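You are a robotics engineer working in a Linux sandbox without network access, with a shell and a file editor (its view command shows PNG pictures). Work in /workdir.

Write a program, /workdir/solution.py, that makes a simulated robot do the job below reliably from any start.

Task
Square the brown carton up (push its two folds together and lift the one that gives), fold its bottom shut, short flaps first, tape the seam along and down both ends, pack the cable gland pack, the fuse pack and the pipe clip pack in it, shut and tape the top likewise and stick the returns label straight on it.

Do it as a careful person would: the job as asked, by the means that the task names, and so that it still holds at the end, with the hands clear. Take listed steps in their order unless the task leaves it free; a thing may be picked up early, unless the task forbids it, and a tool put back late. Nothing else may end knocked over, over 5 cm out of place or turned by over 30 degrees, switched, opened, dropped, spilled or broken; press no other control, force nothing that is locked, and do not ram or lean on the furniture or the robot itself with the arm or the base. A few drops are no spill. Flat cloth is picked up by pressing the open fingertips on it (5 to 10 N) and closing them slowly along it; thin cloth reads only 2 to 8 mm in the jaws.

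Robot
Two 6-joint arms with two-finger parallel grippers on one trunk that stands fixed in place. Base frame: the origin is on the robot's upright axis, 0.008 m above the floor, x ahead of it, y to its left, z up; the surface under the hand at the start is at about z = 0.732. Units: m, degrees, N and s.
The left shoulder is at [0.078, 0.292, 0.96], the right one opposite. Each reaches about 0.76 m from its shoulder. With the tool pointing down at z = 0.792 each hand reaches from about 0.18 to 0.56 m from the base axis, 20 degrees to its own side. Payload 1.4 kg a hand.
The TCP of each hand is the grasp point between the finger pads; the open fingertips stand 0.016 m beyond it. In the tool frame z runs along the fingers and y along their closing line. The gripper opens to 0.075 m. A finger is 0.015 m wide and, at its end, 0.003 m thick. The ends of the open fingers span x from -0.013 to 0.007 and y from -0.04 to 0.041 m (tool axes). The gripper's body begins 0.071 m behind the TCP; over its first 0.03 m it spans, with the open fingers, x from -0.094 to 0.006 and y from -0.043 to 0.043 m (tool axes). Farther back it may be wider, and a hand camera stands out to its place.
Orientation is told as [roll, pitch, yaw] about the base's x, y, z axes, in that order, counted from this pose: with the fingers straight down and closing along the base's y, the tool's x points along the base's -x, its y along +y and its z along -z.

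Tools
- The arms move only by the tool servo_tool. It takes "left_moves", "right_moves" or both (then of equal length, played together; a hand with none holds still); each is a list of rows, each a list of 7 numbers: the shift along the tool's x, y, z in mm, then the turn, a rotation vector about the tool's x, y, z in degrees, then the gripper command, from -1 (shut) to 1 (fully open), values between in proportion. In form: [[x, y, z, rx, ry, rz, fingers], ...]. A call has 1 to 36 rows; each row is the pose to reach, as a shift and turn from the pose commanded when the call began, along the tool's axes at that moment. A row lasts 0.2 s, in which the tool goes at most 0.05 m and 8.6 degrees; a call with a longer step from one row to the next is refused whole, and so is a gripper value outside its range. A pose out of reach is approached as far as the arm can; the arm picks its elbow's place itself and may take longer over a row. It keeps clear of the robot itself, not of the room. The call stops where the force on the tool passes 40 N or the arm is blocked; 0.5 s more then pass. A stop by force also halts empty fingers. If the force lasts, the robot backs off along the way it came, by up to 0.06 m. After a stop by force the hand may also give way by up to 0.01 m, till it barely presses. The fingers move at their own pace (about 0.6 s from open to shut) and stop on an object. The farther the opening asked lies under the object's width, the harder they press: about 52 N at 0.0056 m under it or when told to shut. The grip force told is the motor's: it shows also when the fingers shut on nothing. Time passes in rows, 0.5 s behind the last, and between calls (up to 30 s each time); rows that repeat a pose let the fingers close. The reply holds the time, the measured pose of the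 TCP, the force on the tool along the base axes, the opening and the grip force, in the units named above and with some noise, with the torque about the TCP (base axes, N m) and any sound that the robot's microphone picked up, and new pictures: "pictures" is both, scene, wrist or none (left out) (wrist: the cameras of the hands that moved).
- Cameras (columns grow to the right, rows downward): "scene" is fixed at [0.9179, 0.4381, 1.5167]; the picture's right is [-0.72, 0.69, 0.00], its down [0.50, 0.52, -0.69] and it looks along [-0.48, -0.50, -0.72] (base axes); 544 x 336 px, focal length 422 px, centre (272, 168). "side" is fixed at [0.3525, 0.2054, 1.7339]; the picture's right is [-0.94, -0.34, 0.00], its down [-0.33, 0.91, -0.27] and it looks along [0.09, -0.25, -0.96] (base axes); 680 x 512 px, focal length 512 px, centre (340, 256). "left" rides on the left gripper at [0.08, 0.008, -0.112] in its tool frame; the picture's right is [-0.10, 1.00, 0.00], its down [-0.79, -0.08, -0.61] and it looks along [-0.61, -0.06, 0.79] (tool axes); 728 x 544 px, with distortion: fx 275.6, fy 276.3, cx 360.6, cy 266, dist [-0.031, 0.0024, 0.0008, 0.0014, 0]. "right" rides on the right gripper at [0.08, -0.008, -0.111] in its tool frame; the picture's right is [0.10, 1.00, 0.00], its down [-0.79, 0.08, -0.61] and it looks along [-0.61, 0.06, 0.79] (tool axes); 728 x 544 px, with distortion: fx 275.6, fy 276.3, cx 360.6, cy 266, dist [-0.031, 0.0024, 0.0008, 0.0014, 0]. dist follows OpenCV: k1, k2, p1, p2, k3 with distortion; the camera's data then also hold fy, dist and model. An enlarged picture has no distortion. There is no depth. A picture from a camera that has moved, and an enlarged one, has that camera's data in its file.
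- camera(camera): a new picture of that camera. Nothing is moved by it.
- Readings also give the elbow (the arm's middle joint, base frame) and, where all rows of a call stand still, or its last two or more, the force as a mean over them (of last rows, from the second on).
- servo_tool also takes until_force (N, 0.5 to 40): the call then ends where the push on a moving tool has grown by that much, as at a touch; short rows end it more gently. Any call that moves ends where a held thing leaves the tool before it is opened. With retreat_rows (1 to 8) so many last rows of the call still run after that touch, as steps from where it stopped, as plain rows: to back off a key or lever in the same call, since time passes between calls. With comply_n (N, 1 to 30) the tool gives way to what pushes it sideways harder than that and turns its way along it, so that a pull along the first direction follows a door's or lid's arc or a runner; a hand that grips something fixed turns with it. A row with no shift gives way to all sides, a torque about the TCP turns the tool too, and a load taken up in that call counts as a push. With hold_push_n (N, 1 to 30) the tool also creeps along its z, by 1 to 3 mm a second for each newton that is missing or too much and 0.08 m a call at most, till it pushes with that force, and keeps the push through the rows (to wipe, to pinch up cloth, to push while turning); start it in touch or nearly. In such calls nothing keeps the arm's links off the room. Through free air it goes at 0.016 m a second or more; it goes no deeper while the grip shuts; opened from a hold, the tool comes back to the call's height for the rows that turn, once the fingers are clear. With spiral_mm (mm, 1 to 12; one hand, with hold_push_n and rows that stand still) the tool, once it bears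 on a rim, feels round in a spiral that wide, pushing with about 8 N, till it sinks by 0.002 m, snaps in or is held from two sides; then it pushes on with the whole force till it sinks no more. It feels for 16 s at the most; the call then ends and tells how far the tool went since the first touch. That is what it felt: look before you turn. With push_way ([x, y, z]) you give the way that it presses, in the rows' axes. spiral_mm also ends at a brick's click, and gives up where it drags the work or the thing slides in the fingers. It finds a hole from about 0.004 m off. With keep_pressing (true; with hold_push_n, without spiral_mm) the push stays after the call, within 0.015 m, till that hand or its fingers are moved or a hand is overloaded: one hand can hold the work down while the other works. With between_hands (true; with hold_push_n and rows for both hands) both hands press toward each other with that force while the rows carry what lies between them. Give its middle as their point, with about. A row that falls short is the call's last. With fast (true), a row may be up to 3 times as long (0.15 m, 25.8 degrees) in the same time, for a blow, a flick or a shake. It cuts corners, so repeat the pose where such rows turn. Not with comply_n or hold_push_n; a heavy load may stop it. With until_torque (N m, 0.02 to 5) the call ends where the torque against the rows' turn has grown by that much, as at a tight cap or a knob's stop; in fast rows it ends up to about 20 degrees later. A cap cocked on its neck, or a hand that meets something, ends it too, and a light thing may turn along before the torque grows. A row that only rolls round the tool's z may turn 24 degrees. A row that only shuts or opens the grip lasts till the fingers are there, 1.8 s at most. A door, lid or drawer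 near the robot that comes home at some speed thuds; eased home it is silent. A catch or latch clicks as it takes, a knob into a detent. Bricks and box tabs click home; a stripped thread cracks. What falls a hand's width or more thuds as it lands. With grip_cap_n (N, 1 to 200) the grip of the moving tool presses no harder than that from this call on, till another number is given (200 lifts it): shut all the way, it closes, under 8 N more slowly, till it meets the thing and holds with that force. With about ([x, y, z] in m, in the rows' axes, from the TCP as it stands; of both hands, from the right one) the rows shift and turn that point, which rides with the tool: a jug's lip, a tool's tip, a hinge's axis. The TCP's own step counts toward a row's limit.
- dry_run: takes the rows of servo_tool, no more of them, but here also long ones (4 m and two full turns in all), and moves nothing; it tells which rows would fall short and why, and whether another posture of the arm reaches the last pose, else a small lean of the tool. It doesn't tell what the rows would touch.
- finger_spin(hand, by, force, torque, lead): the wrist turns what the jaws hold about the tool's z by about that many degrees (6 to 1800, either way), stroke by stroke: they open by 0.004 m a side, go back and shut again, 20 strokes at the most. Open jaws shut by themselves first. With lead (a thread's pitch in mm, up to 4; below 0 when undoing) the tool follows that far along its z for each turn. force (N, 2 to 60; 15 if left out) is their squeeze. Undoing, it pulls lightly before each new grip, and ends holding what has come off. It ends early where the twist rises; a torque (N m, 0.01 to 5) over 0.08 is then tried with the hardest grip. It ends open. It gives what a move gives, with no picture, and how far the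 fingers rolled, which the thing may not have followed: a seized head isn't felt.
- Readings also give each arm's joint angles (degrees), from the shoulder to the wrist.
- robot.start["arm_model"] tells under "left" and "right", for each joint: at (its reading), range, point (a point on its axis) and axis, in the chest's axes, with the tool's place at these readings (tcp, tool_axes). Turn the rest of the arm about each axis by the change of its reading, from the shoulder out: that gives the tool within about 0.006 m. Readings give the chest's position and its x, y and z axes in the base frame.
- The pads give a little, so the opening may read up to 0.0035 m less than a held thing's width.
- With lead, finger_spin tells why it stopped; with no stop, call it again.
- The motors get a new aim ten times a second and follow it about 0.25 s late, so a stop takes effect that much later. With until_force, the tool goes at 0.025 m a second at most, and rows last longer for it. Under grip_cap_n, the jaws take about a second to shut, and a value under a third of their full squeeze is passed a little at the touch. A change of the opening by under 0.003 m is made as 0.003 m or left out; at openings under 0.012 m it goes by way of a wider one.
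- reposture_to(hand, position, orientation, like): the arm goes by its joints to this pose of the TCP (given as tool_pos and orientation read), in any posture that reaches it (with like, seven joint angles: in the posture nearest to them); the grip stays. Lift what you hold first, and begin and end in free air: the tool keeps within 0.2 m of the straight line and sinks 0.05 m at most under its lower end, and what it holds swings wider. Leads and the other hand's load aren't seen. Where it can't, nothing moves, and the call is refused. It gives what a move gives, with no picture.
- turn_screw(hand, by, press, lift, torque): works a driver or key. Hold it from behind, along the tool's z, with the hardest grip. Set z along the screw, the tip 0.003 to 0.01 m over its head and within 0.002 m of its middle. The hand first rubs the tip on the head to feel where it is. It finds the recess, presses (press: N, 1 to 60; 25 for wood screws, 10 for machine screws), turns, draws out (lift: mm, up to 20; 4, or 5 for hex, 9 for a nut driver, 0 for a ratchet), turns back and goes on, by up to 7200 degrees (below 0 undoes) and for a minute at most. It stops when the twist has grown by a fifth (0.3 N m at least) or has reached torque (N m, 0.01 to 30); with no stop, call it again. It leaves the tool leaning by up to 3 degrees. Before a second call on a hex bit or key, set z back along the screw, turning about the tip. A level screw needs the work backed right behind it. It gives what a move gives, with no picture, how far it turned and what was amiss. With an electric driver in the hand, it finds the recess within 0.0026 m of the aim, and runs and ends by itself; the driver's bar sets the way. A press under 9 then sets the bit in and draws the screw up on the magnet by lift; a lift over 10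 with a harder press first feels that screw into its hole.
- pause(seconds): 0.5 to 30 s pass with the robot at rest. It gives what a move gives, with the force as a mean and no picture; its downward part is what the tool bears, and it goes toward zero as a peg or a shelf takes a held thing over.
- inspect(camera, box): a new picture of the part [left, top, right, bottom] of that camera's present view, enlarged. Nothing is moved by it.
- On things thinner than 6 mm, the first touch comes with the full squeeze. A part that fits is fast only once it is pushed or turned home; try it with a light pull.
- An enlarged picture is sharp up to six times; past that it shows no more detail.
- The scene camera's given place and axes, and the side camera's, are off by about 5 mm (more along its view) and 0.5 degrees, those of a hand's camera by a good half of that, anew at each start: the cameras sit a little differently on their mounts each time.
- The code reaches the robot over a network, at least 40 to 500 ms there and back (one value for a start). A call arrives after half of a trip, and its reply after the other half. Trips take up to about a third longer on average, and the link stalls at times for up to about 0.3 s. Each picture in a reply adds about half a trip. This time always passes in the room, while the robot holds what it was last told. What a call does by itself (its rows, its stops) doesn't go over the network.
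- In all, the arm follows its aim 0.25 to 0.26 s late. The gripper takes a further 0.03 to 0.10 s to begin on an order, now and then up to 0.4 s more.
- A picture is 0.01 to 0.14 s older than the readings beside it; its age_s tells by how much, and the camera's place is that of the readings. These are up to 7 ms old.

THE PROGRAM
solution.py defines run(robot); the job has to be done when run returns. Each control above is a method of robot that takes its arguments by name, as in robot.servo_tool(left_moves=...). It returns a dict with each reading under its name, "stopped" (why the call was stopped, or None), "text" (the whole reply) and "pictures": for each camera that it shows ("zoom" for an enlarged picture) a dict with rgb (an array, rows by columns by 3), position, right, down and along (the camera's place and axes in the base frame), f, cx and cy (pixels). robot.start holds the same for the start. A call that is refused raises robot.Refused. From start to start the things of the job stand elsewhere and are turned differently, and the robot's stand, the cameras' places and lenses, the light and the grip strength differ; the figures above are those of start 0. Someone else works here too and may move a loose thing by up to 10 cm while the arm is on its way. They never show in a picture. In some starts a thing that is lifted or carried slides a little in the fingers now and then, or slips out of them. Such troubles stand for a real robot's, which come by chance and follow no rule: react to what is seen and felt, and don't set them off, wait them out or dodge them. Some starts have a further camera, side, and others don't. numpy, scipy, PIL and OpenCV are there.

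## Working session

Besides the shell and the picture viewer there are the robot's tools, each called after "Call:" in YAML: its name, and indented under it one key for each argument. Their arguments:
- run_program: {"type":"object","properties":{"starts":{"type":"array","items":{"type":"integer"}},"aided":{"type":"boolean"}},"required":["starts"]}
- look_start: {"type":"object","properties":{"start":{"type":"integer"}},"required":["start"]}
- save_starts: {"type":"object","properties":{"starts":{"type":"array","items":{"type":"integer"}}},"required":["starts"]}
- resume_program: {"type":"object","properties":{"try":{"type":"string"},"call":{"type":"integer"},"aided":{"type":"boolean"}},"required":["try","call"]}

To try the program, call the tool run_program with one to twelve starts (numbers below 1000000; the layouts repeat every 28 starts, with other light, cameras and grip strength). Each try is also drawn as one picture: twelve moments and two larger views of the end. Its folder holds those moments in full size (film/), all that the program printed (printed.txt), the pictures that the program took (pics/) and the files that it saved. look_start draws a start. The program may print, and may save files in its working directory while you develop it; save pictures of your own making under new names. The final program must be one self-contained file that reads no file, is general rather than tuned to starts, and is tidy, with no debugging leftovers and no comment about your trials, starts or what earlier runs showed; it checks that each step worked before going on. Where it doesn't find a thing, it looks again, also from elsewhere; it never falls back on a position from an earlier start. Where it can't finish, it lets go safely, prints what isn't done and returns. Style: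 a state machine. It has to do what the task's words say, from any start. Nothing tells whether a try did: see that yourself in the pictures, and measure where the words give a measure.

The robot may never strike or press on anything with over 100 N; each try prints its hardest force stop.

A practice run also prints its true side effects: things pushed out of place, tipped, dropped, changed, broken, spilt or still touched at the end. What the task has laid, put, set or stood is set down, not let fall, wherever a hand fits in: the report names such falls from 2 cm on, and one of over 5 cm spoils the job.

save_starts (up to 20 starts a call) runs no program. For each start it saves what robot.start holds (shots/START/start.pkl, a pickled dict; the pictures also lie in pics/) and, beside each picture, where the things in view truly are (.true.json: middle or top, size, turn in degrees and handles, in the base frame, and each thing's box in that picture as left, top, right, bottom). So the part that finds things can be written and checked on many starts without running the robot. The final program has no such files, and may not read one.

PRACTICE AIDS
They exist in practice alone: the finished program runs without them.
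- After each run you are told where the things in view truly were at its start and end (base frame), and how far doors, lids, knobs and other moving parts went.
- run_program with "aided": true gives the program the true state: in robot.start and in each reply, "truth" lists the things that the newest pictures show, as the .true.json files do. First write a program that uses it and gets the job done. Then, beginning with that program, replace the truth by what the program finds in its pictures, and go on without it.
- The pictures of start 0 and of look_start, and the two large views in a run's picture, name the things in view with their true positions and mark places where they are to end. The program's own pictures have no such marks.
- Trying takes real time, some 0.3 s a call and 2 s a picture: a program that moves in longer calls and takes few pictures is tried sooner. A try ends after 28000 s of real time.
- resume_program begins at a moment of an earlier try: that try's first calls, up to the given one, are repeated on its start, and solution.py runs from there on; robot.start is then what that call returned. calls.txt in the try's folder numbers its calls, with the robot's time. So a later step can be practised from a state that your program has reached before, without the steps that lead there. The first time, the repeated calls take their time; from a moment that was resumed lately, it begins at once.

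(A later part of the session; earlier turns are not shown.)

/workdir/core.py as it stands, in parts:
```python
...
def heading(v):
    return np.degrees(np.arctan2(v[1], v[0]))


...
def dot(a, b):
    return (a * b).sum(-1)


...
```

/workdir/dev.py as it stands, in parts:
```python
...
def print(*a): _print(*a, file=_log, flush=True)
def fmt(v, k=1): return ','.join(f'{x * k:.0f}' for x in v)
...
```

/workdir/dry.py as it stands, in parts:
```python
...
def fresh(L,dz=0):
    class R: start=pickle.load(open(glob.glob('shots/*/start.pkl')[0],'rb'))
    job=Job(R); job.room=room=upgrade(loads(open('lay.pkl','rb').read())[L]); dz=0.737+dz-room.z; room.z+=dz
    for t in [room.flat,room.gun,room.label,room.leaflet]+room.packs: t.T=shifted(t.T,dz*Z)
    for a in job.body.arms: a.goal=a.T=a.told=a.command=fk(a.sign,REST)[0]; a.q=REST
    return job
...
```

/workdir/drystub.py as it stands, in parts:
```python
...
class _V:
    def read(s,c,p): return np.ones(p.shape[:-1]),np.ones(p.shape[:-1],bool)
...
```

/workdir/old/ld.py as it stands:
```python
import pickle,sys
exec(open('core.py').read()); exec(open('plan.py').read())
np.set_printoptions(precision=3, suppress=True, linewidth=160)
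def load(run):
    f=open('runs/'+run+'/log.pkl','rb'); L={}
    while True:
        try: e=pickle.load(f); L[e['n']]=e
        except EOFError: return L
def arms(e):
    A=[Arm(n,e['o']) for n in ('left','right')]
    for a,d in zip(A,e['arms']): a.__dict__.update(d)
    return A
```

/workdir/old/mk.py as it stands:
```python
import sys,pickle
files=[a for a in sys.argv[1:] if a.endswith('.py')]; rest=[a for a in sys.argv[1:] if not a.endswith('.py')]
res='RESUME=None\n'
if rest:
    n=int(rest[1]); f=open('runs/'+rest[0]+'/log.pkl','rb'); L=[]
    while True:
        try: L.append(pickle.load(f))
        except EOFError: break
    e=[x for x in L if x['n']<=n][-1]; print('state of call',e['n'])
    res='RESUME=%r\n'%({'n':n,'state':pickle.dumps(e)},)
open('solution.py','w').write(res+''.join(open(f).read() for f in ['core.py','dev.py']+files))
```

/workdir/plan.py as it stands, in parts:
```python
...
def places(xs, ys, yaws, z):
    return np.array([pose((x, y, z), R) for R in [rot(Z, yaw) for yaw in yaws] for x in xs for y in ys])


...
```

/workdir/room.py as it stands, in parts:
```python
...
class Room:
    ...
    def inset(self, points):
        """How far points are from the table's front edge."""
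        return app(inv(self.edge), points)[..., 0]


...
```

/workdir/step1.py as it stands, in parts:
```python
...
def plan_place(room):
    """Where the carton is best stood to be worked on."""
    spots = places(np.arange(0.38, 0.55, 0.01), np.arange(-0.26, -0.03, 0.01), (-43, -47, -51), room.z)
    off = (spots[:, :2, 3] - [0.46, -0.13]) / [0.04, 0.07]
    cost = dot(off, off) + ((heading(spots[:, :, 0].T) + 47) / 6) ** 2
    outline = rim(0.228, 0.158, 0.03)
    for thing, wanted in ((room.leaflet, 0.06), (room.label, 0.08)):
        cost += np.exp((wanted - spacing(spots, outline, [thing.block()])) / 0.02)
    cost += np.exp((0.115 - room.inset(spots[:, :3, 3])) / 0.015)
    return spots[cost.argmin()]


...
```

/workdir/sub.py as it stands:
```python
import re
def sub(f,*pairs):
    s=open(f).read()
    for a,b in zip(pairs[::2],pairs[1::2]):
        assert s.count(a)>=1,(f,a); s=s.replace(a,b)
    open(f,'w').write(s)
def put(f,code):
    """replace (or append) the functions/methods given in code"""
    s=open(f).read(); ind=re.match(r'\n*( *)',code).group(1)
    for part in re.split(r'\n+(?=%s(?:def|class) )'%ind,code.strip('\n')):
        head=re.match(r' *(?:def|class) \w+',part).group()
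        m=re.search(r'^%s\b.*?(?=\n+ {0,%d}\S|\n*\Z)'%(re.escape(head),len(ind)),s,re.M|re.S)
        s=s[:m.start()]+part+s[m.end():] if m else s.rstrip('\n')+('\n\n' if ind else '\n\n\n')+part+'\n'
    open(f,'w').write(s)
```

```bash
cd /workdir && cat room.py dev.py
```

```text
# ---------------------------------------------------------------- the things on the table

def disc(radius, middle):
    return np.array([(radius * cos(a), radius * sin(a), 0) for a in range(0, 360, 18)]) + middle


class Thing:
    """Something that stands on the table: the pieces of it that show a colour, the box that encloses it,
    and the stretch of table and the turns in which it is looked for."""

    def __init__(self, name, colour, pieces, size, middle, region, yaws, load=None):
        self.name, self.colour, self.pieces, self.region, self.yaws = name, colour, pieces, region, yaws
        self.size, self.middle, self.load = np.array(size), np.array([*middle, size[2] / 2]), load
        self.T = self.held = None

    def burden(self, arm, held):
        """Tells an arm that it holds the thing, with the tool at this pose in the thing's frame."""
        H, load = inv(held), self.load
        arm.carry(load.weight, app(H, load.middle), app(H, load.contact), np.column_stack([app(H, load.balls[:, :3]), load.balls[:, 3]]))
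        return arm

    def find_hold(self, view, tool):
        """Between the jaws the thing can have slid and swung. Returns the tool's pose in its frame, or None.
        A swing of a few degrees is more likely an error of the fit, and so is any change while the hand hides its main piece."""
        def hold(x):
            return self.held @ pose(x[:3], rot(Y, x[3]) @ rot(Z, x[4]))

        if app(inv(self.held), self.pieces[0].mean(0))[0] < -0.05:
            return self.held
        x, share = max((fit([view], lambda x: [app(tool @ inv(hold(x)), piece) for piece in self.pieces], self.colour,
                            (along, 0, out, swing, 0), (0.02, 0.004, 0.02, 10, 3), (0.016, 0.008, 0.004, 0.002))
                        for along, out, swing in ((0, 0, 0), (0.02, 0, 0), (-0.02, 0, 0), (0, -0.02, 0), (0, 0, 15), (0, 0, -15))),
                       key=lambda found: found[1])
        return hold(x * [1, 0, 1, ramp(abs(x[3]), 4, 8), 0]) if share > 0.5 else None

    def block(self, T=None):
        return Block(self.T if T is None else T, self.size, self.middle)

    def refine(self, views, z, guess, reaches=(0.016, 0.008, 0.004)):
        x, share = fit(views, lambda x: [app(place(x, z), piece) for piece in self.pieces], self.colour, guess,
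                       (0.02, 0.02, 10), reaches)
        return share, place(x, z)

    def candidates(self, views, z, region):
        corners = np.concatenate(self.pieces)
        extent = np.sqrt(np.ptp(corners[:, 0]) * np.ptp(corners[:, 1]))
        step = 0.02 if extent > 0.2 else 0.008
        spots = patches(views, self.colour, *region, z + min(0.08, 0.9 * corners[:, 2].max()), extent)
        radius = 5 * step + np.linalg.norm(self.middle[:2]) * 1.5
        return sorted((search(views, self.pieces, self.colour, np.array([*spot[:2], z]), radius, step, self.yaws)
                       for spot in spots), key=lambda found: -found[0])

    def find(self, views, z, enough=0.55):
        """Looks for the thing where it was last, then anywhere. Returns whether it was found."""
        tries = []
        if self.T is not None:
            tries.append(self.refine(views, z, [*self.T[:2, 3], heading(self.T[:, 0])]))
        if not tries or tries[0][0] < 0.8:
            tries += [self.refine(views, z, x) for _, x in self.candidates(views, z, self.region)[:1]]
        share, T = max(tries, key=lambda found: found[0], default=(0, None))
        if share > enough:
            self.T = T
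        return share > enough


LEFT_PART, MIDDLE_PART = ((0.1, -0.25), (0.9, 0.65)), ((0.25, -0.45), (0.7, 0.2))
RIGHT_PART, BACK_PART = ((0.1, -0.85), (0.85, -0.2)), ((0.45, -0.5), (1.0, 0.45))
FLAT = pose((0, 0, 0.0066), rot(X, 90))
LABEL_HEIGHT = 0.0755
HUB, HANDLE = disc(0.0365, (-0.001, 0.009, 0.054)), cuboid((0.126, 0.02, 0.029), (-0.125, -0.02, 0.03))
SLANT = pose(R=rot(X, -29.5))
ROLLER = np.array([0.105, -0.0555, 0.029])

# What matters in carrying a thing: its weight and middle, its working point, balls that enclose it, its width
# between the jaws, and how wide they open and how hard they grip for it.
Load = namedtuple('Load', 'weight middle contact balls width gap force')
GUN = Load(4.3, [0, -0.01, 0.029], ROLLER,
           np.array([(0.03 * cos(a), 0.009 + 0.03 * sin(a), 0.029, 0.031) for a in range(0, 360, 60)]
                    + [(0.07, -0.04, 0.029, 0.028), (0.092, -0.05, 0.015, 0.016), (0.092, -0.05, 0.043, 0.016)]
                    + [(x, -0.02, 0.029, 0.018) for x in (-0.08, -0.11, -0.14, -0.17)]), 0.022, 0.05, 200)


def pack_load(size):
    radius = size[2] / 2
    balls = [(x, y, radius, radius) for x in np.linspace(-1, 1, 4) * (size[0] / 2 - 0.7 * radius)
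             for y in np.array([-1, 1]) * (size[1] / 2 - 0.7 * radius)]
    return Load(1.0, radius * Z, radius * Z, np.array(balls), size[1], OPEN, 25)


class Room:
    """The table and what stands on it."""

    def __init__(self):
        self.z, self.edge = 0.74, None
        self.flat = Thing('carton', 'brown', carton_pieces(FLAT, corner=2), (0.37, 0.25, 0.013), (0, 0),
                          MIDDLE_PART, range(-170, 1, 10))
        self.gun = Thing('tape gun', 'blue', [HUB, HANDLE], (0.307, 0.125, 0.058), (-0.038, -0.003),
                         RIGHT_PART, range(-64, 65, 8), GUN)
        self.label = Thing('returns label', 'white', [cuboid((0.076, 0.114, 0.0002), (0, 0, LABEL_HEIGHT))],
                           (0.12, 0.118, 0.075), (0, 0.026), LEFT_PART, range(-180, 0, 10))
        self.leaflet = Thing('leaflet', 'white', [app(SLANT, cuboid((0.42, 0.002, 0.303), (0, 0, 0.1515)))],
                             (0.42, 0.193, 0.265), (0, 0.0965), BACK_PART, range(-140, -39, 5))
        self.packs = [Thing(name, colour, [cuboid(size, (0, 0, size[2] / 2))], size, (0, 0), LEFT_PART, range(0, 180, 12), pack_load(size))
                      for name, colour, size in (('cable gland pack', 'yellow', (0.1, 0.054, 0.04)),
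                                                 ('pipe clip pack', 'red', (0.095, 0.05, 0.038)),
                                                 ('fuse pack', 'green', (0.078, 0.054, 0.02)))]

    def around(self, *without):
        """What the arms have to keep clear of, apart from the carton."""
        blocks = [Block(pose((0.5, 0, self.z - 0.1)), (2, 3, 0.2)),
                  Block(self.leaflet.T @ SLANT, (0.42, 0.1, 0.31), (0, 0.05, 0.155))]
        if self.label not in without:
            blocks.append(Block(self.label.T, (0.076, 0.114, 0.002), (0, 0, LABEL_HEIGHT)))
        loose = [thing for thing in [self.gun] + self.packs if thing not in without and thing.T is not None and thing.held is None]
        return blocks + [thing.block() for thing in [self.label] + loose]

    def find_edge(self, views):
        """Finds the table's front edge, as a frame whose x points onto the table."""
        spots = grid((0, -0.7), (0.8, 0.6), 0.005, self.z)
        light, seen = np.moveaxis([view.read('light', spots) for view in views], 1, 0)
        light = np.ma.median(np.ma.masked_array(light, seen == 0), 0).filled(np.nan).astype(np.float32)
        light[self.flat.block().distance(spots) < 0.01] = np.nan
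        lines, middle = grid((-0.3, -0.4), (-0.11, 0.55), 0.005, 0), self.flat.T[:3, 3]
        best = (0, -0.15, 0)
        for turn in range(-45, 46):
            outer, inner = (sample(light, (app(pose(middle, rot(Z, turn)), lines + d * X) - spots[0, 0]) / 0.005, np.nan)
                            for d in (-0.01, 0.01))
            score = np.nansum(np.clip(outer - inner, -0.04, 0.04), 0)
            best = max(best, (score.max(), lines[0, score.argmax(), 0], turn))
        self.edge = pose(middle, rot(Z, best[2])) @ pose(best[1] * X)

    def inset(self, points):
        """How far points are from the table's front edge."""
        return app(inv(self.edge), points)[..., 0]


class Carton:
    """The opened carton: its frame, the angle at its corners and the angles of its upper and lower flaps. From
    being lifted until it is seen again, there are other poses in which it may have come to rest."""

    def __init__(self, B, corner=90.0, upper=OPENED, lower=OPENED):
        self.B, self.corner, self.upper, self.lower, self.others = B, corner, upper, lower, []

    def pieces(self):
        return carton_pieces(self.B, self.upper, self.lower, self.corner)

    def ends(self):
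        """How far down and up it extends in its own frame."""
        return [sign * (0.0525 + 0.074 * max(0, cos(min(angles)))) for sign, angles in ((-1, self.lower), (1, self.upper))]

    def at(self, B):
        return Carton(B, self.corner, self.upper, self.lower)

    def blocks(self):
        """One block round the carton and its flaps."""
        foot, top = self.ends()
        return [Block(self.B, (0.228 + WIDTH * abs(cos(self.corner)), 0.008 + WIDTH * sin(self.corner), top - foot), (top + foot) / 2 * Z)]

    def find(self, views, loose):
        """Fits the carton to the views, near where it was or else up to a hand's width from there. Returns the
        share of its outline that agrees, or 0 if that is too small."""
        loose = list(loose)

        def state(x):
            upper = np.array(self.upper, float)
            upper[loose] = x[4:]
            return pose((*x[:2], self.B[2, 3]), rot(Z, x[2]) @ self.B[:3, :3]), upper, self.lower, x[3]

        def refined(x):
            return fit(views, lambda x: carton_pieces(*state(x)), 'brown', [*x, self.corner, *np.array(self.upper)[loose]],
                       [0.02, 0.02, 10, 6] + [12] * len(loose), (0.024, 0.012, 0.006, 0.004))

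        x, share = refined([*self.B[:2, 3], 0])
        if share < 0.75:
            pieces = [piece - self.B[:3, 3] for piece in self.pieces()]
            other = refined(search(views, pieces, 'brown', self.B[:3, 3], 0.12, 0.015, range(-35, 36, 7))[1])
            x, share = max((x, share), other, key=lambda found: found[1])
        if share > 0.55:
            self.B, self.upper, _, self.corner = state(x)
        return share * (share > 0.55)


# ---------------------------------------------------------------- calibration

def nudge(x):
    return pose(x[:3], Rotation.from_rotvec(x[3:], degrees=True).as_matrix())


Shot = namedtuple('Shot', 'camera tool view')


def calibrate(shots, pieces, guess):
    """Finds the errors of the arms and of the camera mounts under which all shots show the flat carton in
    one place. Returns them with that place (x, y, yaw, z), and corrects the shots' views."""
    signs, cameras = {'left': 1, 'right': -1}, sorted({shot.camera for shot in shots})
    spread = np.array([1, 1, 1, 2, 2, 2, 0.004, 0.004, 0.004] * 2 + [0.003, 0.003, 0.004, 0.4, 0.4, 0.4] * len(cameras)
                      + [0.05, 0.05, 10, 0.01])
    x = start = np.r_[np.zeros(len(spread) - 4), guess]
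    seats = np.array([inv(shot.tool) @ shot.view.T for shot in shots])
    taken = {name: [shot.camera == name for shot in shots] for name in signs}
    joints = {name: ik(signs[name], np.array([shot.tool for shot in shots])[taken[name]])[0] for name in signs}

    def unpack(x):
        errors = {name: (v[:6], v[6:]) for name, v in zip(signs, x[:18].reshape(2, 9))}
        mounts = {camera: nudge(v) for camera, v in zip(cameras, x[18:-4].reshape(-1, 6))}
        tools = np.tile(pose(), (len(shots), 1, 1))
        for name, (offset, shift) in errors.items():
            tools[taken[name]] = pose(shift) @ fk(signs[name], joints[name] + offset)[0]
        poses = tools @ seats @ [mounts[shot.camera] for shot in shots]
        return errors, mounts, poses, app(place(x[-4:], x[-1]), pieces)

    def match(view, placed, reaches):
        def shape(v):
            return app(view.T @ nudge(v) @ inv(view.T), placed)

        v, share = fit([view], shape, 'brown', np.zeros(6), [0.02] * 3 + [6] * 3, reaches)
        rays, ends, _ = view.edges(shape(v), 'brown', 0.004)
        good = (np.abs(misses(view.T, np.concatenate(shape(v)), rays, ends)) < 0.002) & (share > 0.6)
        return rays[good], ends[good]

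    def off(x):
        poses, placed = unpack(x)[2:]
        return np.concatenate([misses(T, np.concatenate(placed), *seen) for T, seen in zip(poses, found)])

    for reaches in ((0.04, 0.02, 0.008, 0.004), (0.01, 0.004)):
        found = [match(shot.view, unpack(x)[3], reaches) for shot in shots]
        x = least_squares(lambda x: np.r_[np.arcsinh(off(x) / 0.005), (x - start) / spread], x, x_scale=spread, max_nfev=15).x
        for shot, T in zip(shots, unpack(x)[2]):
            shot.view.T = T
    if np.mean([len(rays) > 0 for rays, _ in found]) < 0.75 or np.percentile(np.abs(off(x)), 90) > 0.004:
        raise Setback('the pictures do not agree on where the carton lies')
    return *unpack(x)[:2], x[-4:]


# ================================================================ development harness (not part of the final program)
import pickle, io, time, traceback
np.set_printoptions(precision=3, suppress=True, linewidth=160)
_G = globals(); _print = print; _log = _pk = None
def print(*a): _print(*a, file=_log, flush=True)
def fmt(v, k=1): return ','.join(f'{x * k:.0f}' for x in v)
class D: n = 0; truth = {}; fresh = {}; job = None; o = None; pics = 0; t0 = time.time(); views = []
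class Counted:
    def __init__(s, r): s.r = r; s.start = r.start; s.Refused = r.Refused
    def __getattr__(s, name):
        def call(**kw):
            D.n += 1
            return getattr(s.r, name)(**kw)
        return call
class Pk(pickle.Pickler):
    def persistent_id(s, o):
        if isinstance(o, Counted): return 'robot'
        if isinstance(o, type) and _G.get(o.__name__) is o: return o.__name__
def dumps(o):
    f = io.BytesIO(); Pk(f).dump(o); return f.getvalue()
def loads(b, robot=None):
    u = pickle.Unpickler(io.BytesIO(b)); u.persistent_load = lambda n: robot if n == 'robot' else _G[n]; return u.load()
def _vget(v):
    d = dict(v.__dict__, colours={}); d['rgb'] = cv2.imencode('.jpg', (v.rgb / v.gains).clip(0, 255).round().astype('u1'), [1, 97, 7, 0x111111])[1]; d['hidden'] = cv2.imencode('.png', v.hidden)[1]; return d
def _vset(v, d):
    v.__dict__.update(d); v.rgb = cv2.imdecode(d['rgb'], 1).astype('f4') * v.gains; v.hidden = cv2.imdecode(d['hidden'], 0)
View.__getstate__, View.__setstate__ = _vget, _vset
def patch(cls):
    def deco(f):
        old = getattr(cls, f.__name__); setattr(cls, f.__name__, lambda s, *a, **k: f(old, s, *a, **k)); return _G.get(f.__name__)
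    return deco
def record(kind, **k): pickle.dump((kind, D.n, dumps(dict(k, truth=D.truth, fresh=list(D.fresh)))), _pk); _pk.flush()
def carton_text():
    c = D.fresh.get('brown carton')
    d = {''.join(w[0] for w in n.split()[2:]): t['now'] for n, t in D.fresh.items() if 'now' in t}
    w = d.get('lw', d.get('rw', 180 - d.get('bw', 999)))
    return 'wall %.0f ' % w + ' '.join(f'{k}={v:.0f}' for k, v in sorted(d.items()) if k[-1] == 'f' and abs(v) > 1.5) + (' @%s y%.0f t%.0f' % (fmt(np.add(c['centre'], D.fresh.get('brown carton back wall', c)['centre']), 500), c['yaw'], c['tilt']) if c else '')
def arm_text(a): return f"{a.name[0]} {fmt(app(a.T, a.contact), 1000)} e {fmt(a.error(), 1000)} F {fmt(a.push())} g {a.gap * 1000:.0f}"
def hooks():
    @patch(Body)
    def take(old, s, o):
        D.fresh = {t['name']: t for t in o.get('truth') or []}; D.truth.update(D.fresh); D.o = o
        if o.get('stopped'): print('!STOP', D.n, o['stopped'][:150])
        for k in o:
            if 'out of reach' in k: print('!SHORT', D.n, k[:5], str(o[k])[-90:])
        h = re.findall('heard: (.*)', o.get('text', ''))
        if h and h != ['rip']: print('!SOUND', D.n, h)
        return old(s, o) if 'left_tool_pos' in o else o
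    @patch(Body)
    def play(old, s, rows, options):
        for arm in rows[0]:
            T = np.array([r[arm][0] for r in rows]); T = T[leeway(arm.sign, T).argmin()]
            if leeway(arm.sign, T) < 0.01: print('!reach', D.n + 1, arm.name, ik(arm.sign, T)[0].round(0))
        r = old(s, rows, options)
        who = [f for f in traceback.extract_stack() if f.name not in ('play', '<lambda>', 'move', 'go')][-1]
        print(' ', D.n, who.name, ' | '.join(arm_text(a) for a in rows[0]), '#', carton_text(), 'rip' * ('rip' in s.heard))
        record('move', arms=s.arms); return r
    @patch(Eyes)
    def view(old, s, camera, box=None):
        v = old(s, camera, box); v.n = D.n; record('view', view=v, camera=camera, arms=s.body.arms); return v
    @patch(Carton)
    def find(old, s, views, loose):
        r = old(s, views, loose); print('~', D.n, 'carton', r, len(views), 'share %.2f' % D.share, fmt(s.B[:3, 3], 1000), 'y%.1f c%.0f' % (heading(s.B[:, 0]), s.corner), fmt(s.upper), '#', carton_text()); record('fit', views=[v.n for v in views], pieces=carton_pieces(s.B, s.upper, s.lower, s.corner)); return r
    @patch(Thing)
    def find(old, s, views, *a):
        r = old(s, views, *a)
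        if s.T is not None: record('fit', views=[v.n for v in views], pieces=[app(s.T, p) for p in s.pieces])
        if len(views) < 9: t = D.truth.get(s.name.replace('tape', 'blue tape').replace('carton', 'brown carton')); print('~', D.n, s.name, r, len(views), 'share %.2f' % D.share, r and (fmt(s.T[:2, 3], 1000), round(heading(s.T[:, 0]))), t and (fmt(t['centre'], 1000), t['yaw']))
        return r
    @patch(Thing)
    def find_hold(old, s, view, tool):
        r = old(s, view, tool); t = D.fresh.get(s.name.replace('tape', 'blue tape'))
        if r is not None: record('fit', views=[view.n], pieces=[app(tool @ inv(r), p) for p in s.pieces]); d = inv(s.held) @ r
        print('~', D.n, 'hold', r is not None and (fmt(d[:3, 3], 1000), fmt(rotvec(d[:3, :3])), fmt(app(tool @ inv(r), s.middle), 1000)), t and (fmt(t['centre'], 1000), t['tilt'])); return r
    def fit2(*a, fit=fit):
        r = fit(*a); D.share = r[1]; return r
    _G['fit'] = fit2
    @patch(Job)
    def enter(old, s, state):
        record('state', job=s, state=state.__name__); print('=', D.n, state.__name__, '%.0fs' % (time.time() - D.t0), carton_text())
        if state.__name__ in UNTIL and D.n > (RESUME or {'n': 0})['n']:
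            UNTIL.remove(state.__name__)
            if state.__name__ not in UNTIL: return None
        try: return old(s, state)
        except Setback as e:
            print('!SETBACK', D.n, e, [f.name + ':%d' % f.lineno for f in traceback.extract_tb(e.__traceback__) if f.name not in ('enter', '<lambda>')]); raise
def upgrade(room):
    room.packs.sort(key=lambda p: -p.size[2])
    things = lambda r: [r.flat, r.gun, r.label, r.leaflet] + r.packs
    for old, new in zip(things(room), things(Room())): old.__dict__ = {**new.__dict__, **{k: v for k, v in old.__dict__.items() if k in ('T', 'held')}}
    return room
def run(robot):
    global _log, _pk
    _log, _pk = open('log.txt', 'w'), open('log.pkl', 'wb'); hooks(); robot = Counted(robot)
    if RESUME:
        e = loads(RESUME['state'], robot); job, state, D.n, D.truth = e['job'], RESUME.get('as') or e['state'], RESUME['n'], e['truth']; upgrade(job.room); job.carton and job.carton.__dict__.setdefault('others', [])
    else: job, state = Job(robot), 'survey'
    D.job = job; job.body.take(robot.start)
    try: job.run(getattr(job, state))
    except Setback: pass
    except Exception: print('!CRASH', traceback.format_exc())
    print('= end', D.n, '%.0fs' % (time.time() - D.t0), carton_text())
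```

```bash
cd /workdir && sed -n 175,465p core.py
```

```text
                         (-30, 10, -36, 12), (-8, 13, -55, 14), (-33, 13, -55, 14), (-58, 13, -55, 14),
                         (-83, 13, -60, 14)]) / 1000
HAND_BALLS = np.array([(x, y, -75, 18) for x in (-9, -44, -79) for y in (-30, 0, 30)]
                      + [(-44, 0, z, 34) for z in (-105, -135, -165, -190)]
                      + [(x, 0, -122, 10) for x in (0, 20, 40, 60)] + [(87, 0, -122, 17), (-83, 0, -100, 20)]) / 1000


class Block:
    """An oriented box that the arms keep clear of."""

    def __init__(self, T, size, middle=(0, 0, 0)):
        self.T, self.half = T @ pose(middle), np.asarray(size, float) / 2

    def distance(self, points):
        d = np.abs((points - self.T[:3, 3]) @ self.T[:3, :3]) - self.half
        return np.linalg.norm(np.maximum(d, 0), axis=-1) + np.minimum(d.max(-1), 0)


class Balls:
    """Balls (x, y, z, radius) that an arm keeps clear of."""

    def __init__(self, balls):
        self.balls = balls

    def distance(self, points):
        d = cdist(points.reshape(-1, 3), self.balls[:, :3]) - self.balls[:, 3]
        return d.min(1).reshape(points.shape[:-1])


TRUNK = [Block(pose((0.0, 0, 0.78)), (0.31, 0.86, 0.16)), Block(pose((-0.03, 0, 1.3)), (0.08, 0.08, 1.0)),
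         Block(pose((0.06, 0.3, 0.9)), (0.13, 0.13, 0.2)), Block(pose((0.06, -0.3, 0.9)), (0.13, 0.13, 0.2))]


class Way:
    """A waypoint: where the tool is to be, the force it is to exert there and its opening."""

    def __init__(self, T, force=(0, 0, 0), gap=None):
        self.T, self.force, self.gap = T, np.asarray(force, float), gap


class Arm:
    """One soft arm. Its joints and its foot lie a little off what is told of them, and commands lead
    the wanted pose by what load and friction take away."""

    def __init__(self, name, reply):
        self.name, self.sign = name, 1 if name == 'left' else -1
        self.offset, self.shift = np.zeros(6), np.zeros(3)
        self.read(reply)
        self.order = self.gap
        self.carry()
        self.halted()

    def read(self, reply):
        self.told = pose(reply[self.name + '_tool_pos'], rpy(*reply[self.name + '_orientation']))
        self.T = self.truly(self.told)
        self.q = ik(self.sign, self.T)[0]
        self.gap = reply[self.name + '_finger_gap']

    def truly(self, told):
        return shifted(fk(self.sign, ik(self.sign, told)[0] + self.offset)[0], self.shift)

    def as_told(self, T):
        return fk(self.sign, ik(self.sign, shifted(T, -self.shift))[0] - self.offset)[0]

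    def calibrate(self, offset, shift):
        goal, self.offset, self.shift = self.as_told(self.goal), offset, shift
        self.T, self.goal = self.truly(self.told), self.truly(goal)
        self.q = ik(self.sign, self.T)[0]

    def halted(self):
        self.command, self.goal = self.told, self.T
        self.force, self.lead, self.trim = np.zeros(3), np.zeros(6), np.zeros(6)

    def carry(self, weight=0.0, middle=TIP, contact=TIP, balls=()):
        """Tells the arm what it holds: its weight, middle, working point and shape, in tool axes."""
        self.weight, self.middle, self.contact, self.load = weight, middle, contact, np.reshape(balls, (-1, 4))

    def balls(self, q, gap=None):
        """The balls that enclose the arm and its load at these joint angles."""
        finger = FINGER_BALLS + [0, (self.gap if gap is None else gap) / 2, 0, 0]
        local = np.vstack([finger, finger * [1, -1, 1, 1], HAND_BALLS, self.load])
        T, joints, axes = fk(self.sign, q)
        hand = np.swapaxes(T[..., :3, :3] @ local[:, :3].T, -1, -2) + T[..., None, :3, 3]
        elbow, cuff, wrist = joints[..., 2, :], joints[..., 3, :], joints[..., 4, :]
        crook = elbow + 0.24 * cross(cuff - elbow, axes[..., 2, :])
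        links = [wrist + d * self.sign * axes[..., 4, :] for d in (0.035, 0.065)]
        links += [cuff + t * (crook - cuff) for t in np.linspace(0, 1, 6)] + [elbow]
        middles = np.concatenate([hand, np.stack(links, -2)], -2)
        radii = np.concatenate([local[:, 3], [0.046, 0.046, 0.046, 0.048, 0.052, 0.06, 0.068, 0.068, 0.06]])
        return np.concatenate([middles, np.broadcast_to(radii[:, None], middles.shape[:-1] + (1,))], -1)

    def clearance(self, q, obstacles, gap=None):
        balls = self.balls(q, gap)
        return np.min([(o.distance(balls[..., :3]) - balls[..., 3]).min(-1) for o in obstacles], 0)

    def route(self, T, obstacles, gap, margin=0.025):
        """Poses that lead the arm to T past the obstacles when joined in joint space, or None."""
        ends = np.array([ik(self.sign, self.goal)[0], ik(self.sign, T)[0]])
        room = np.minimum(self.clearance(ends, obstacles, gap) - 0.003, margin)

        def free(a, b):
            q = np.linspace(a, b, int(np.abs(b - a).max() / 2.5) + 2)
            need = np.minimum((room + 0.0006 * np.abs(q[:, None] - ends).max(-1)).min(1), margin)
            return (self.clearance(q, obstacles, gap) >= need).all()

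        if free(*ends):
            return [T]
        rng = np.random.default_rng(0)
        trees, weight = ([[ends[0]]], [[ends[1]]]), np.array([1, 1, 0.8, 0.5, 0.4, 0.2])
        for i in range(1500):
            spread = (8 + i / 15) / np.sqrt(weight)
            q = np.clip(rng.normal(ends[0] + rng.random() * (ends[1] - ends[0]), spread), JOINT_LOW + 8, JOINT_HIGH - 8)
            if q[2] < 25 or np.abs(ik(self.sign, fk(self.sign, q)[0])[0] - q).max() > 1 or not free(q, q):
                continue
            joined = []
            for tree in trees:
                near = sorted(tree, key=lambda path: np.linalg.norm((path[-1] - q) * weight))[:3]
                path = next((path for path in near if free(path[-1], q)), None)
                if path is not None:
                    tree.append(path + [q])
                    joined.append(path)
            if len(joined) == 2:
                path, at, poses = joined[0] + [q] + joined[1][::-1], 0, []
                while at < len(path) - 1:
                    at = next(k for k in range(len(path) - 1, at, -1) if k == at + 1 or free(path[at], path[k]))
                    poses.append(fk(self.sign, path[at])[0])
                return poses
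        return None

    def levers(self, q, point):
        """Motion of a point of the tool per radian of each joint."""
        T, points, axes = fk(self.sign, q)
        return cross(axes, (T[..., :3, :] @ [*point, 1])[..., None, :] - points)

    def pressing(self, poses, force):
        """Where the tool is commanded to when its fingertips exert a force in these poses."""
        q = ik(self.sign, poses)[0]
        return fk(self.sign, q + np.degrees(self.levers(q, TIP) @ force / STIFFNESS))[0]

    def step(self, T, force):
        """Moves the goal on to T and returns the command that brings the tool there."""
        q = ik(self.sign, T)[0]
        change = q - ik(self.sign, self.goal)[0]
        self.lead = np.clip(self.lead + change / 0.4, -1, 1)
        self.trim = self.trim * np.exp(-np.abs(change).max() / 25)
        self.goal, self.force = T, force
        torque = self.levers(q, self.contact) @ force + self.levers(q, self.middle) @ (self.weight * Z)
        return self.as_told(fk(self.sign, q + np.degrees(torque / STIFFNESS) + self.lead * DEAD_BAND + self.trim)[0])

    def error(self):
        """Where the contact point is, less where it is meant to be."""
        return app(self.T, self.contact) - app(self.goal, self.contact)

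    def correct(self, blocked=()):
        """Works the remaining error into the next command, except along blocked directions."""
        goal = shifted(self.goal, sum((d * (d @ self.error()) for d in blocked), np.zeros(3)))
        miss = ik(self.sign, goal)[0] - self.q
        off = np.abs(miss) > 0.12
        self.trim = np.clip(self.trim + 0.8 * miss * off, -MOST_TRIM, MOST_TRIM)
        self.lead = np.where(off & (miss * self.lead < 0), 0.5 * np.sign(miss), self.lead)

    def resistance(self, direction):
        """The force that the contact point meets along a direction, reckoned from how far it lags."""
        levers = self.levers(self.q, self.contact)
        give = levers.T / STIFFNESS @ levers @ direction
        return self.force @ direction - give @ self.error() / (give @ give)

    def push(self):
        """The force that the contact point exerts, reckoned from how far the joints are bent."""
        torque = STIFFNESS * np.radians(ik(self.sign, self.command)[0] - ik(self.sign, self.told)[0])
        torque -= self.levers(self.q, self.middle) @ (self.weight * Z)
        trust = 1 / (STIFFNESS * (DEAD_BAND + 0.1))
        return np.linalg.lstsq(self.levers(self.q, self.contact) * trust[:, None], torque * trust, rcond=None)[0]


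class Body:
    """Both arms."""

    def __init__(self, robot):
        self.robot, self.heard = robot, ''
        self.left, self.right = self.arms = Arm('left', robot.start), Arm('right', robot.start)

    def take(self, reply):
        for arm in self.arms:
            arm.read(reply)
        self.heard += ' '.join(re.findall('heard: (.*)', reply['text']))
        return reply

    def move(self, left=None, right=None, speed=0.2, rest=0, by_joints=False, **options):
        """Leads the arms through waypoints together."""
        ways = {}
        for arm, way in ((self.left, left), (self.right, right)):
            if way is not None:
                ways[arm] = [w if isinstance(w, Way) else Way(w) for w in (way if isinstance(way, list) else [way])]
        rows = []
        for i in range(max(map(len, ways.values()))):
            legs = {arm: (Way(arm.goal, arm.force, arm.order), way[min(i, len(way) - 1)]) for arm, way in ways.items()}
            count = max(self.rows_for(arm, a.T, b.T, speed, by_joints) for arm, (a, b) in legs.items())
            for t in np.arange(1, count + 1) / count:
                rows.append({})
                for arm, (a, b) in legs.items():
                    if by_joints:
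                        T = fk(arm.sign, (1 - t) * ik(arm.sign, a.T)[0] + t * ik(arm.sign, b.T)[0])[0]
                    else:
                        T = blend(a.T, b.T, t)
                    arm.order = a.gap if b.gap is None else b.gap if by_joints else (1 - t) * a.gap + t * b.gap
                    rows[-1][arm] = arm.step(T, (1 - t) * a.force + t * b.force), arm.order
        self.play(rows + rows[-1:] * rest, options)

    @staticmethod
    def rows_for(arm, A, B, speed, by_joints):
        length, angle = apart(A, B)
        if by_joints:
            angle = max(angle, np.abs(ik(arm.sign, A)[0] - ik(arm.sign, B)[0]).max())
        return max(1, int(np.ceil(max(length / (0.2 * speed), angle / min(8.3, 3 + 25 * speed)))))

    def play(self, rows, options):
        """Sends rows of commands. A stop makes both arms slack, so one that only holds still is told its command
        again. Something that slides out of a hand which carries nothing is no reason to stop."""
        moving, through, self.heard = list(rows[0]), True, ''
        while rows:
            batch, last = [], {arm: arm.command for arm in rows[0]}
            for row in rows:
                parts = max(self.rows_for(arm, last[arm], T, 0.24, False) for arm, (T, _) in row.items())
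                batch += [{arm: (blend(last[arm], T, (k + 1) / parts), gap) for arm, (T, gap) in row.items()}
                          for k in range(parts)]
                last = {arm: T for arm, (T, _) in row.items()}
            moves = {}
            for arm in last:
                steps = [(inv(arm.command) @ row[arm][0], row[arm][1]) for row in batch[:36]]
                moves[arm.name + '_moves'] = [
                    [*(1000 * D[:3, 3]).tolist(), *rotvec(D[:3, :3]).tolist(), min(1.0, float(2 * gap / OPEN - 1))]
                    for D, gap in steps]
                arm.command = batch[:36][-1][arm][0]
            reply = self.take(self.robot.servo_tool(**moves, **options))
            stop, rows = reply['stopped'], batch[36:]
            if stop:
                still = {arm: (arm.command, arm.order) for arm in self.arms if arm not in moving and through}
                for arm in self.arms:
                    arm.command = arm.told
                if 'left the tool' in stop and not any(arm.weight and arm.name + ' hand' in stop for arm in self.arms):
                    rows = [{**still, **row} for row in batch[int(re.search(r'\d+|$', stop).group() or 36):] or batch[-1:]]
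                else:
                    rows, through = [still] * bool(still), False
            elif 'would meet' in reply['text']:
                self.relax(moving)
                rows, through = [], False
        if not through:
            for arm in moving:
                arm.halted()
            raise Setback('an arm has met something')

    def go(self, arm, way, **options):
        self.move(**{arm.name: way}, **options)

    def other(self, arm):
        return self.right if arm is self.left else self.left

    def travel(self, arm, T, obstacles, gap=None):
        """Takes an arm to T through free air."""
        other = self.other(arm)
        obstacles = obstacles + TRUNK + [Balls(other.balls(other.q))]
        poses = arm.route(T, obstacles, max(arm.gap, gap or 0))
        if poses is None:
            raise Setback('no free way for the %s arm' % arm.name)
        self.go(arm, [Way(P, gap=gap) for P in poses], by_joints=True)

    def settle(self, *arms, within=0.002, blocked=(), tries=3):
        """Corrects the arms until their contact points are where they are meant to be. Returns whether they are."""
        for left in range(tries, -1, -1):
            off = [arm for arm in arms if
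                   np.linalg.norm(arm.error() - sum((d * (d @ arm.error()) for d in blocked), np.zeros(3))) > within]
            if not off or not left:
                return not off
            for arm in off:
                arm.correct(blocked)
            self.move(**{arm.name: Way(arm.goal, arm.force) for arm in off})

    def grip(self, arm, gap, cap=200):
        self.go(arm, Way(arm.goal, arm.force, gap), rest=7, grip_cap_n=cap)
        return arm.gap

    def wait(self, seconds):
        self.take(self.robot.pause(seconds=seconds))

    def relax(self, arms):
        """Commands arms to where they are, when it isn't known how much of a command they have taken."""
        for arm in arms:
            angles = Rotation.from_matrix(arm.told[:3, :3] @ DOWN).as_euler('xyz', degrees=True)
            with suppress(self.robot.Refused):
                self.robot.reposture_to(hand=arm.name, position=arm.told[:3, 3].tolist(), orientation=angles.tolist())
```

```bash
cd /workdir && cat wm.py && cat da && python3 - <<'E'
from sub import *
sub('step1.py', """    spots = places(np.arange(0.38, 0.55, 0.01), np.arange(-0.26, -0.03, 0.01), (-43, -47, -51), room.z)
    off = (spots[:, :2, 3] - [0.46, -0.13]) / [0.04, 0.07]
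    cost = dot(off, off) + ((heading(spots[:, :, 0].T) + 47) / 6) ** 2
""", """    spots = places(np.arange(0.38, 0.55, 0.005), np.arange(-0.2, -0.02, 0.005), (-43, -46, -49), room.z)
    off = (spots[:, :2, 3] - [0.435, -0.09]) / [0.03, 0.04]
    cost = dot(off, off) + ((heading(spots[:, :, 0].T) + 46) / 4) ** 2
""")
E
python3 mk.py >/dev/null; time ./da all
```

```text
import sys; A=sys.argv[1:]; sys.argv=sys.argv[:1]
exec(open('dry.py').read())
M={}
def note(k,v): M[k]=min(M.get(k,99),v)
def play2(s,rows,options,old=Body.play):
    old(s,rows,options); st=[f.name for f in traceback.extract_stack()]; st=st[st.index('go')+1]
    if not {'travel','withdraw'}&{f.name for f in traceback.extract_stack()}:
        for a in rows[0]: note(st,leeway(a.sign,rows[-1][a][0]))
Body.play=play2
AB=dict(fold_short_flaps='s',fold_long_flaps='l',cover='c',start_tape='t',finish_tape='f',turn='u',stand='a',stow_pack='p',take_pack='k',take_gun='g',park_gun='g',turn_gun='g')
FF=[]
def plan_steady(*a,old=plan_steady):
    r=old(*a); FF.append(r[1]); return r
def cell(a):
    job=fresh(6); r=job.room; r.gun.T=pose((.45,-.6,r.z)); r.leaflet.T=shifted(r.leaflet.T,0.3*X); job.work=pose((a[0],a[1],r.z),rot(Z,a[2])); job.carton=Carton(shifted(job.work,.1265*Z)); M.clear(); FF.clear()
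    for p,y in zip(r.packs,(.25,.37,.49)): p.T=pose((.42,y,r.z),rot(Z,0))
    o=go(job,'turn_gun',('return_gun',)).split()
    if o[1]!='ok' and A: return ' '.join(o)[:110]
    if o[1]!='ok': return '  '+AB[o[0]].upper()+' '
    M.pop('take_gun',0);M.pop('park_gun',0);M.pop('turn_gun',0);M.pop('take_pack',0)
    k=min(M,key=M.get); return '%2.0f%s'%(M[k],AB[k])+{17:' ',13:'.',11:':'}[min(FF)]
import multiprocessing as mp
if A:
    for a in A: print(a,cell(eval(a)))
    sys.exit()
xs,ys,yaws=(.38,.41,.44,.47,.50),(-.01,-.05,-.09,-.13,-.17),(-36,-42,-48,-54)
with mp.Pool() as p: R=p.map(cell,[(x,y,w) for y in ys for w in yaws for x in xs],1)
print('yaw',yaws,'x',xs)
for i,y in enumerate(ys): print(y,' | '.join(' '.join(R[(i*len(yaws)+j)*len(xs):][:len(xs)]) for j in range(len(yaws))))
#!/bin/sh
python3 dry.py "$@" | sed 's/press_label ok [0-9]*s//; s/aside. //g; s/slide2 //; s/reach([a-z_]* r -[0-9])//g; s/SETBACK //' | tr '\n' ';' | tr -s ' ' | cut -c1-2500
0 st0:1.3 st1:1.2;1 st0:1.2 st1:1.2;2 st0:1.1 st1:1.2;3 st0:2.4 st1:1.4;4 st0:1.1 st1:1.2;5 st0:1.3 st1:1.2;6 st0:1.1 st1:1.2;7 st0:1.9 st1:1.2;8 st0:4.6 st1:1.4;9 st0:1.2 st1:1.2;10 st0:1.4 st1:1.3;11 st0:1.4 st1:1.2;12 st0:1.8 st1:1.3;13 st0:1.0 st1:1.2;14 st0:1.2 st1:1.2;15 st0:0.9 st1:1.2;16 st0:1.6 st1:1.2;17 st0:2.2 st1:1.2;18 st0:1.0 st1:1.2;19 st0:0.9 st1:1.3;20 st0:1.4 st1:1.2;21 st0:1.5 st1:1.2;22 st0:1.0 st1:1.2;23 st0:1.3 st1:1.2;24 st0:0.9 st1:1.2;25 st0:2.1 st1:1.2;26 st0:1.8 st1:1.5;27 arrange the left arm cannot reach put_aside>fetch>plan_aside>plan_carry>rate_holds 2s asidec;
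real	2m0.169s
user	3m25.085s
sys	0m20.608s
```

```bash
cd /workdir && cat dry.py && cat plan.py | sed -n 1,100p
```

```text
"""dry.py RUN state [as] | dry.py L[,L..]|all [dz] : run the job with perfect arms and eyes"""
import os; os.environ['OMP_NUM_THREADS']='1'
exec(open('ld.py').read())
OUT=[]
def play(s,rows,options):
    for a in rows[0]:
        a.T=a.told=a.goal; a.command=rows[-1][a][0]; a.q=ik(a.sign,a.T)[0]
        a.gap=max(a.order,getattr(a,'width',0))
        if a.order>0.011: a.width=0; a.gap=a.order
        l=leeway(a.sign,np.array([r[a][0] for r in rows])).min()
        if l<0.01: OUT.append('reach(%s %s %.0f)'%([f for f in traceback.extract_stack() if f.name not in ('play','move','go')][-1].name,a.name[0],l))
    s.heard='rip snap'; return True
Body.play=play; Body.wait=lambda s,t:None
def grip(s,arm,gap,cap=200):
    f=sys._getframe(1).f_locals; arm.order=gap
    arm.width=(f['load'].width if 'load' in f else 0.004) if gap==0 else 0; arm.gap=max(gap,arm.width); return arm.gap
Body.grip=grip
Eyes.view=lambda *a,**k:None; Eyes.close_ups=lambda *a:[]; Looking.glances=lambda *a:[]
Carton.find=Thing.find=lambda *a,**k:True; Thing.find_hold=lambda s,*a:s.held
if os.path.exists('drystub.py'): exec(open('drystub.py').read())
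def go(job,name,until=()):
    OUT.clear(); st=getattr(job,name); t=time.time()
    try:
        while st and st.__name__ not in until: name=st.__name__; st=st()
        r='ok'
    except Setback as e: r='SETBACK %s %s'%(e,'>'.join(dict.fromkeys(f.name for f in traceback.extract_tb(e.__traceback__)[2:] if f.name[0] not in '<_')))
    return '%s %s %.0fs %s'%(name,r,time.time()-t,' '.join(dict.fromkeys(OUT)))
def fresh(L,dz=0):
    class R: start=pickle.load(open(glob.glob('shots/*/start.pkl')[0],'rb'))
    job=Job(R); job.room=room=upgrade(loads(open('lay.pkl','rb').read())[L]); dz=0.737+dz-room.z; room.z+=dz
    for t in [room.flat,room.gun,room.label,room.leaflet]+room.packs: t.T=shifted(t.T,dz*Z)
    for a in job.body.arms: a.goal=a.T=a.told=a.command=fk(a.sign,REST)[0]; a.q=REST
    return job
def resumed(run,name):
    job=state(run,name.split('#')[0],int((name+'#0').split('#')[1]))['job']; upgrade(job.room); job.carton and job.carton.__dict__.setdefault('others',[])
    for a in job.body.arms: a.width=a.gap*(a.order==0)
    return job
def one(a):
    try: return '%d %s'%(a[0],go(fresh(*a),'arrange'))
    except Exception: return '%d %s'%(a[0],str([(f.name,f.lineno) for f in traceback.extract_tb(sys.exc_info()[2])][-2:])+repr(sys.exc_info()[1]))
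if __name__=='__main__' and len(sys.argv)>1:
    A=sys.argv[1:]
    if '_' in A[0]:
        print(go(resumed(*A[:2]),A[-1].split('#')[0]))
    else:
        import multiprocessing as mp
        with mp.Pool() as p: print('\n'.join(p.map(one,[(L,float((A+[0])[1])) for L in (range(28) if A[0]=='all' else map(int,A[0].split(',')))],1)))


# ---------------------------------------------------------------- choosing how to hold the tool

ATTITUDES = np.array([rot(Z, az) @ rot(Y, -lean) @ rot(Z, spin - az) @ DOWN for lean in range(0, 91, 10)
                      for az in np.linspace(0, 360, max(1, round(36 * sin(lean))), endpoint=False)
                      for spin in range(0, 360, 15)])


def at(points, R, contact=TIP):
    """Tool poses, one for each attitude and point, that bring the contact to the points."""
    points = np.reshape(points, (-1, 3))
    T = np.zeros(R.shape[:-2] + (len(points), 4, 4))
    T[..., :3, :3] = R[..., None, :, :]
    T[..., :3, 3] = points - (R @ contact)[..., None, :]
    T[..., 3, 3] = 1
    return T


class Options:
    """Sequences of poses by which an arm could do a step, rated by how well they keep from the arm's
    limits and from the obstacles, which are given for each pose. The fingers' ends may touch things."""

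    def __init__(self, arm, poses, obstacles, gaps=0.0, cost=0.0, most=400, touch=True):
        poses = np.asarray(poses)
        free = leeway(arm.sign, poses).min(1)
        cost = cost + 3 * np.exp(-free.clip(0) / 7)
        order = np.array([k for k in np.argsort(cost) if free[k] > 3], int)
        if len(order) > most:
            order = order[(np.linspace(0, 1, most) ** 2 * (len(order) - most)).astype(int) + np.arange(most)]
        if not len(order):
            raise Setback('the %s arm cannot reach' % arm.name)
        q = ik(arm.sign, poses[order])[0]
        balls = np.stack([arm.balls(q[:, k], g) for k, g in enumerate(np.broadcast_to(gaps, q.shape[1]))], 1)
        rest = np.delete(balls, [0, 1, 10, 11], -2) if touch else balls
        wanted = np.linalg.norm(rest[0, 0, :, :3] - app(poses[order[0], 0], TIP), axis=-1)
        wanted = np.clip(0.3 * wanted, 0.005 if touch else 0.02, 0.03)
        room = np.min([(o.distance(rest[:, k, :, :3]) - rest[:, k, :, 3]) / wanted
                       for k, some in enumerate(obstacles) for o in some + TRUNK], (0, 2))
        fits = room > -0.1
        if not fits.any():
            raise Setback('the %s arm has no room' % arm.name)
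        self.poses, self.balls = poses[order][fits], balls[fits]
        self.cost = (cost[order] + 3 * np.exp(-3 * room))[fits]
        self.rating = np.full(len(poses), np.inf)
        self.rating[order[fits]] = self.cost

    def beside(self, balls):
        """The costs with the other arm's balls, given for each pose, in the way."""
        mine, theirs = self.balls[..., :3], balls[..., :3]
        squares = dot(mine, mine)[..., None] + dot(theirs, theirs)[..., None, :] - 2 * mine @ np.swapaxes(theirs, -1, -2)
        room = (np.sqrt(squares.clip(0)) - self.balls[..., 3:] - balls[..., None, :, 3]).min((1, 2, 3))
        return self.cost + 4 * np.exp(-room / 0.015), room

    def best(self, balls=None):
        cost, room = (self.cost, np.ones(len(self.cost))) if balls is None else self.beside(balls)
        k = cost.argmin()
        if room[k] < 0.004:
            raise Setback('the arms would be in each other\'s way')
        return Plan(self.poses[k], self.balls[k], cost[k])


Plan = namedtuple('Plan', 'poses balls cost')


def together(a, b):
    """The best plans for two arms that go through their poses side by side."""
    found = []
    for i in {0, a.beside(b.balls[b.cost.argmin()])[0].argmin()}:
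        for _ in range(2):
            j = b.beside(a.balls[i])[0].argmin()
            cost = a.beside(b.balls[j])[0]
            i = cost.argmin()
        found.append((cost[i] + b.cost[j], j))
    j = min(found)[1]
    return a.best(b.balls[j]), Plan(b.poses[j], b.balls[j], b.cost[j])


def leaning(toward, within):
    """The attitudes whose fingers point within an angle of a direction, and a cost for how far they are off it."""
    along = ATTITUDES[:, :, 2] @ unit(toward)
    return ATTITUDES[along > cos(within)], 1 - along[along > cos(within)]


# ---------------------------------------------------------------- the carton

LENGTH, WIDTH, FLAP, BOARD, SLOT = 0.22, 0.15, 0.075, 0.004, 0.006
OPENED, SHUT = (0, 0, 0, 0), (90, 90, 90, 90)


def cuboid(size, middle=(0, 0, 0)):
    return np.array([(x, y, z) for x in (-0.5, 0.5) for y in (-0.5, 0.5) for z in (-0.5, 0.5)]) * size + middle


def flap_frame(B, side, angle=0.0, corner=90.0):
    """The frame of an upper flap: origin on its hinge, z toward its edge, x out of its outer face. B is the
    carton's frame, with x along the seam toward the right. Sides count from there: 0 and 2 are the short ones."""
    if side % 2:
        hinge = pose((0.075 * cos(corner), 0.075 * sin(corner), 0.0505), rot(Z, 90))
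    else:
```

```bash
cd /workdir && cat > t1.py <<'E'
import sys; sys.argv=sys.argv[:1]
exec(open('dry.py').read())
o=[]
for L in range(28):
    j=fresh(L); W=plan_place(j.room); o.append('%d:%s,%d i%d'%(L,fmt(W[:2,3],1000),heading(W[:,0]),1000*j.room.inset(W[:3,3])))
print(' '.join(o))
E
python3 t1.py; cat drystub.py; grep -n "ON_ITS_SIDE\|PIVOT" step*.py
```

```text
0:435,-90,-46 i171 1:450,-90,-46 i129 2:435,-90,-46 i185 3:430,-105,-46 i163 4:435,-90,-46 i157 5:435,-90,-46 i145 6:440,-90,-46 i140 7:430,-95,-46 i169 8:415,-100,-46 i206 9:440,-85,-46 i133 10:430,-100,-46 i194 11:435,-90,-46 i178 12:425,-90,-46 i183 13:435,-90,-46 i172 14:445,-90,-46 i125 15:435,-90,-46 i178 16:435,-100,-46 i147 17:435,-90,-46 i157 18:435,-90,-46 i159 19:425,-90,-46 i159 20:435,-90,-46 i171 21:430,-90,-46 i190 22:430,-90,-46 i178 23:435,-90,-46 i178 24:435,-90,-46 i160 25:430,-95,-46 i182 26:425,-105,-46 i207 27:505,-120,-46 i102
@patch(Looking)
def put_aside(old,s,pack,c): OUT.append('aside'+pack.name[0]+'2'*bool(s.carton)); return old(s,pack,c)
@patch(Looking)
def slide(old,s,arms,*a): OUT.append('slide%d'%len(arms)); return old(s,arms,*a)

class _V:
    def read(s,c,p): return np.ones(p.shape[:-1]),np.ones(p.shape[:-1],bool)
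Eyes.view=lambda *a,**k:_V()

@patch(Squaring)
def lift_by_flap(old,s):
    p=plan_stand(s.left,stand_path(s.carton,s.work),90,s.room.around()); OUT.append('st%d:%.1f'%(s.carton.lower==SHUT,p.cost)); return old(s)

if os.environ.get('J'):
    @patch(Squaring)
    def stand(old,s):
        if s.carton.B[2,2]>0.5:
            r=np.random.default_rng(int(1e4*s.room.flat.T[0,3])+len(OUT)); a=r.integers(8)*45; t=r.choice([-8,0,8]); d=float(os.environ['J'])
            s.carton.B=shifted(s.carton.B,d*rot(Z,a)@X)@pose(R=rot(Z,t)); OUT.clear(); OUT.append('(%s y%.0f)'%(fmt(s.carton.B[:2,3],1000),heading(s.carton.B[:,0])))
        return old(s)
step4.py:5:PIVOT, ON_ITS_SIDE = (0, 0.055, 0.014), pose((0, 0.03, 0.079), rot(Z, -12) @ rot(X, 90))
```

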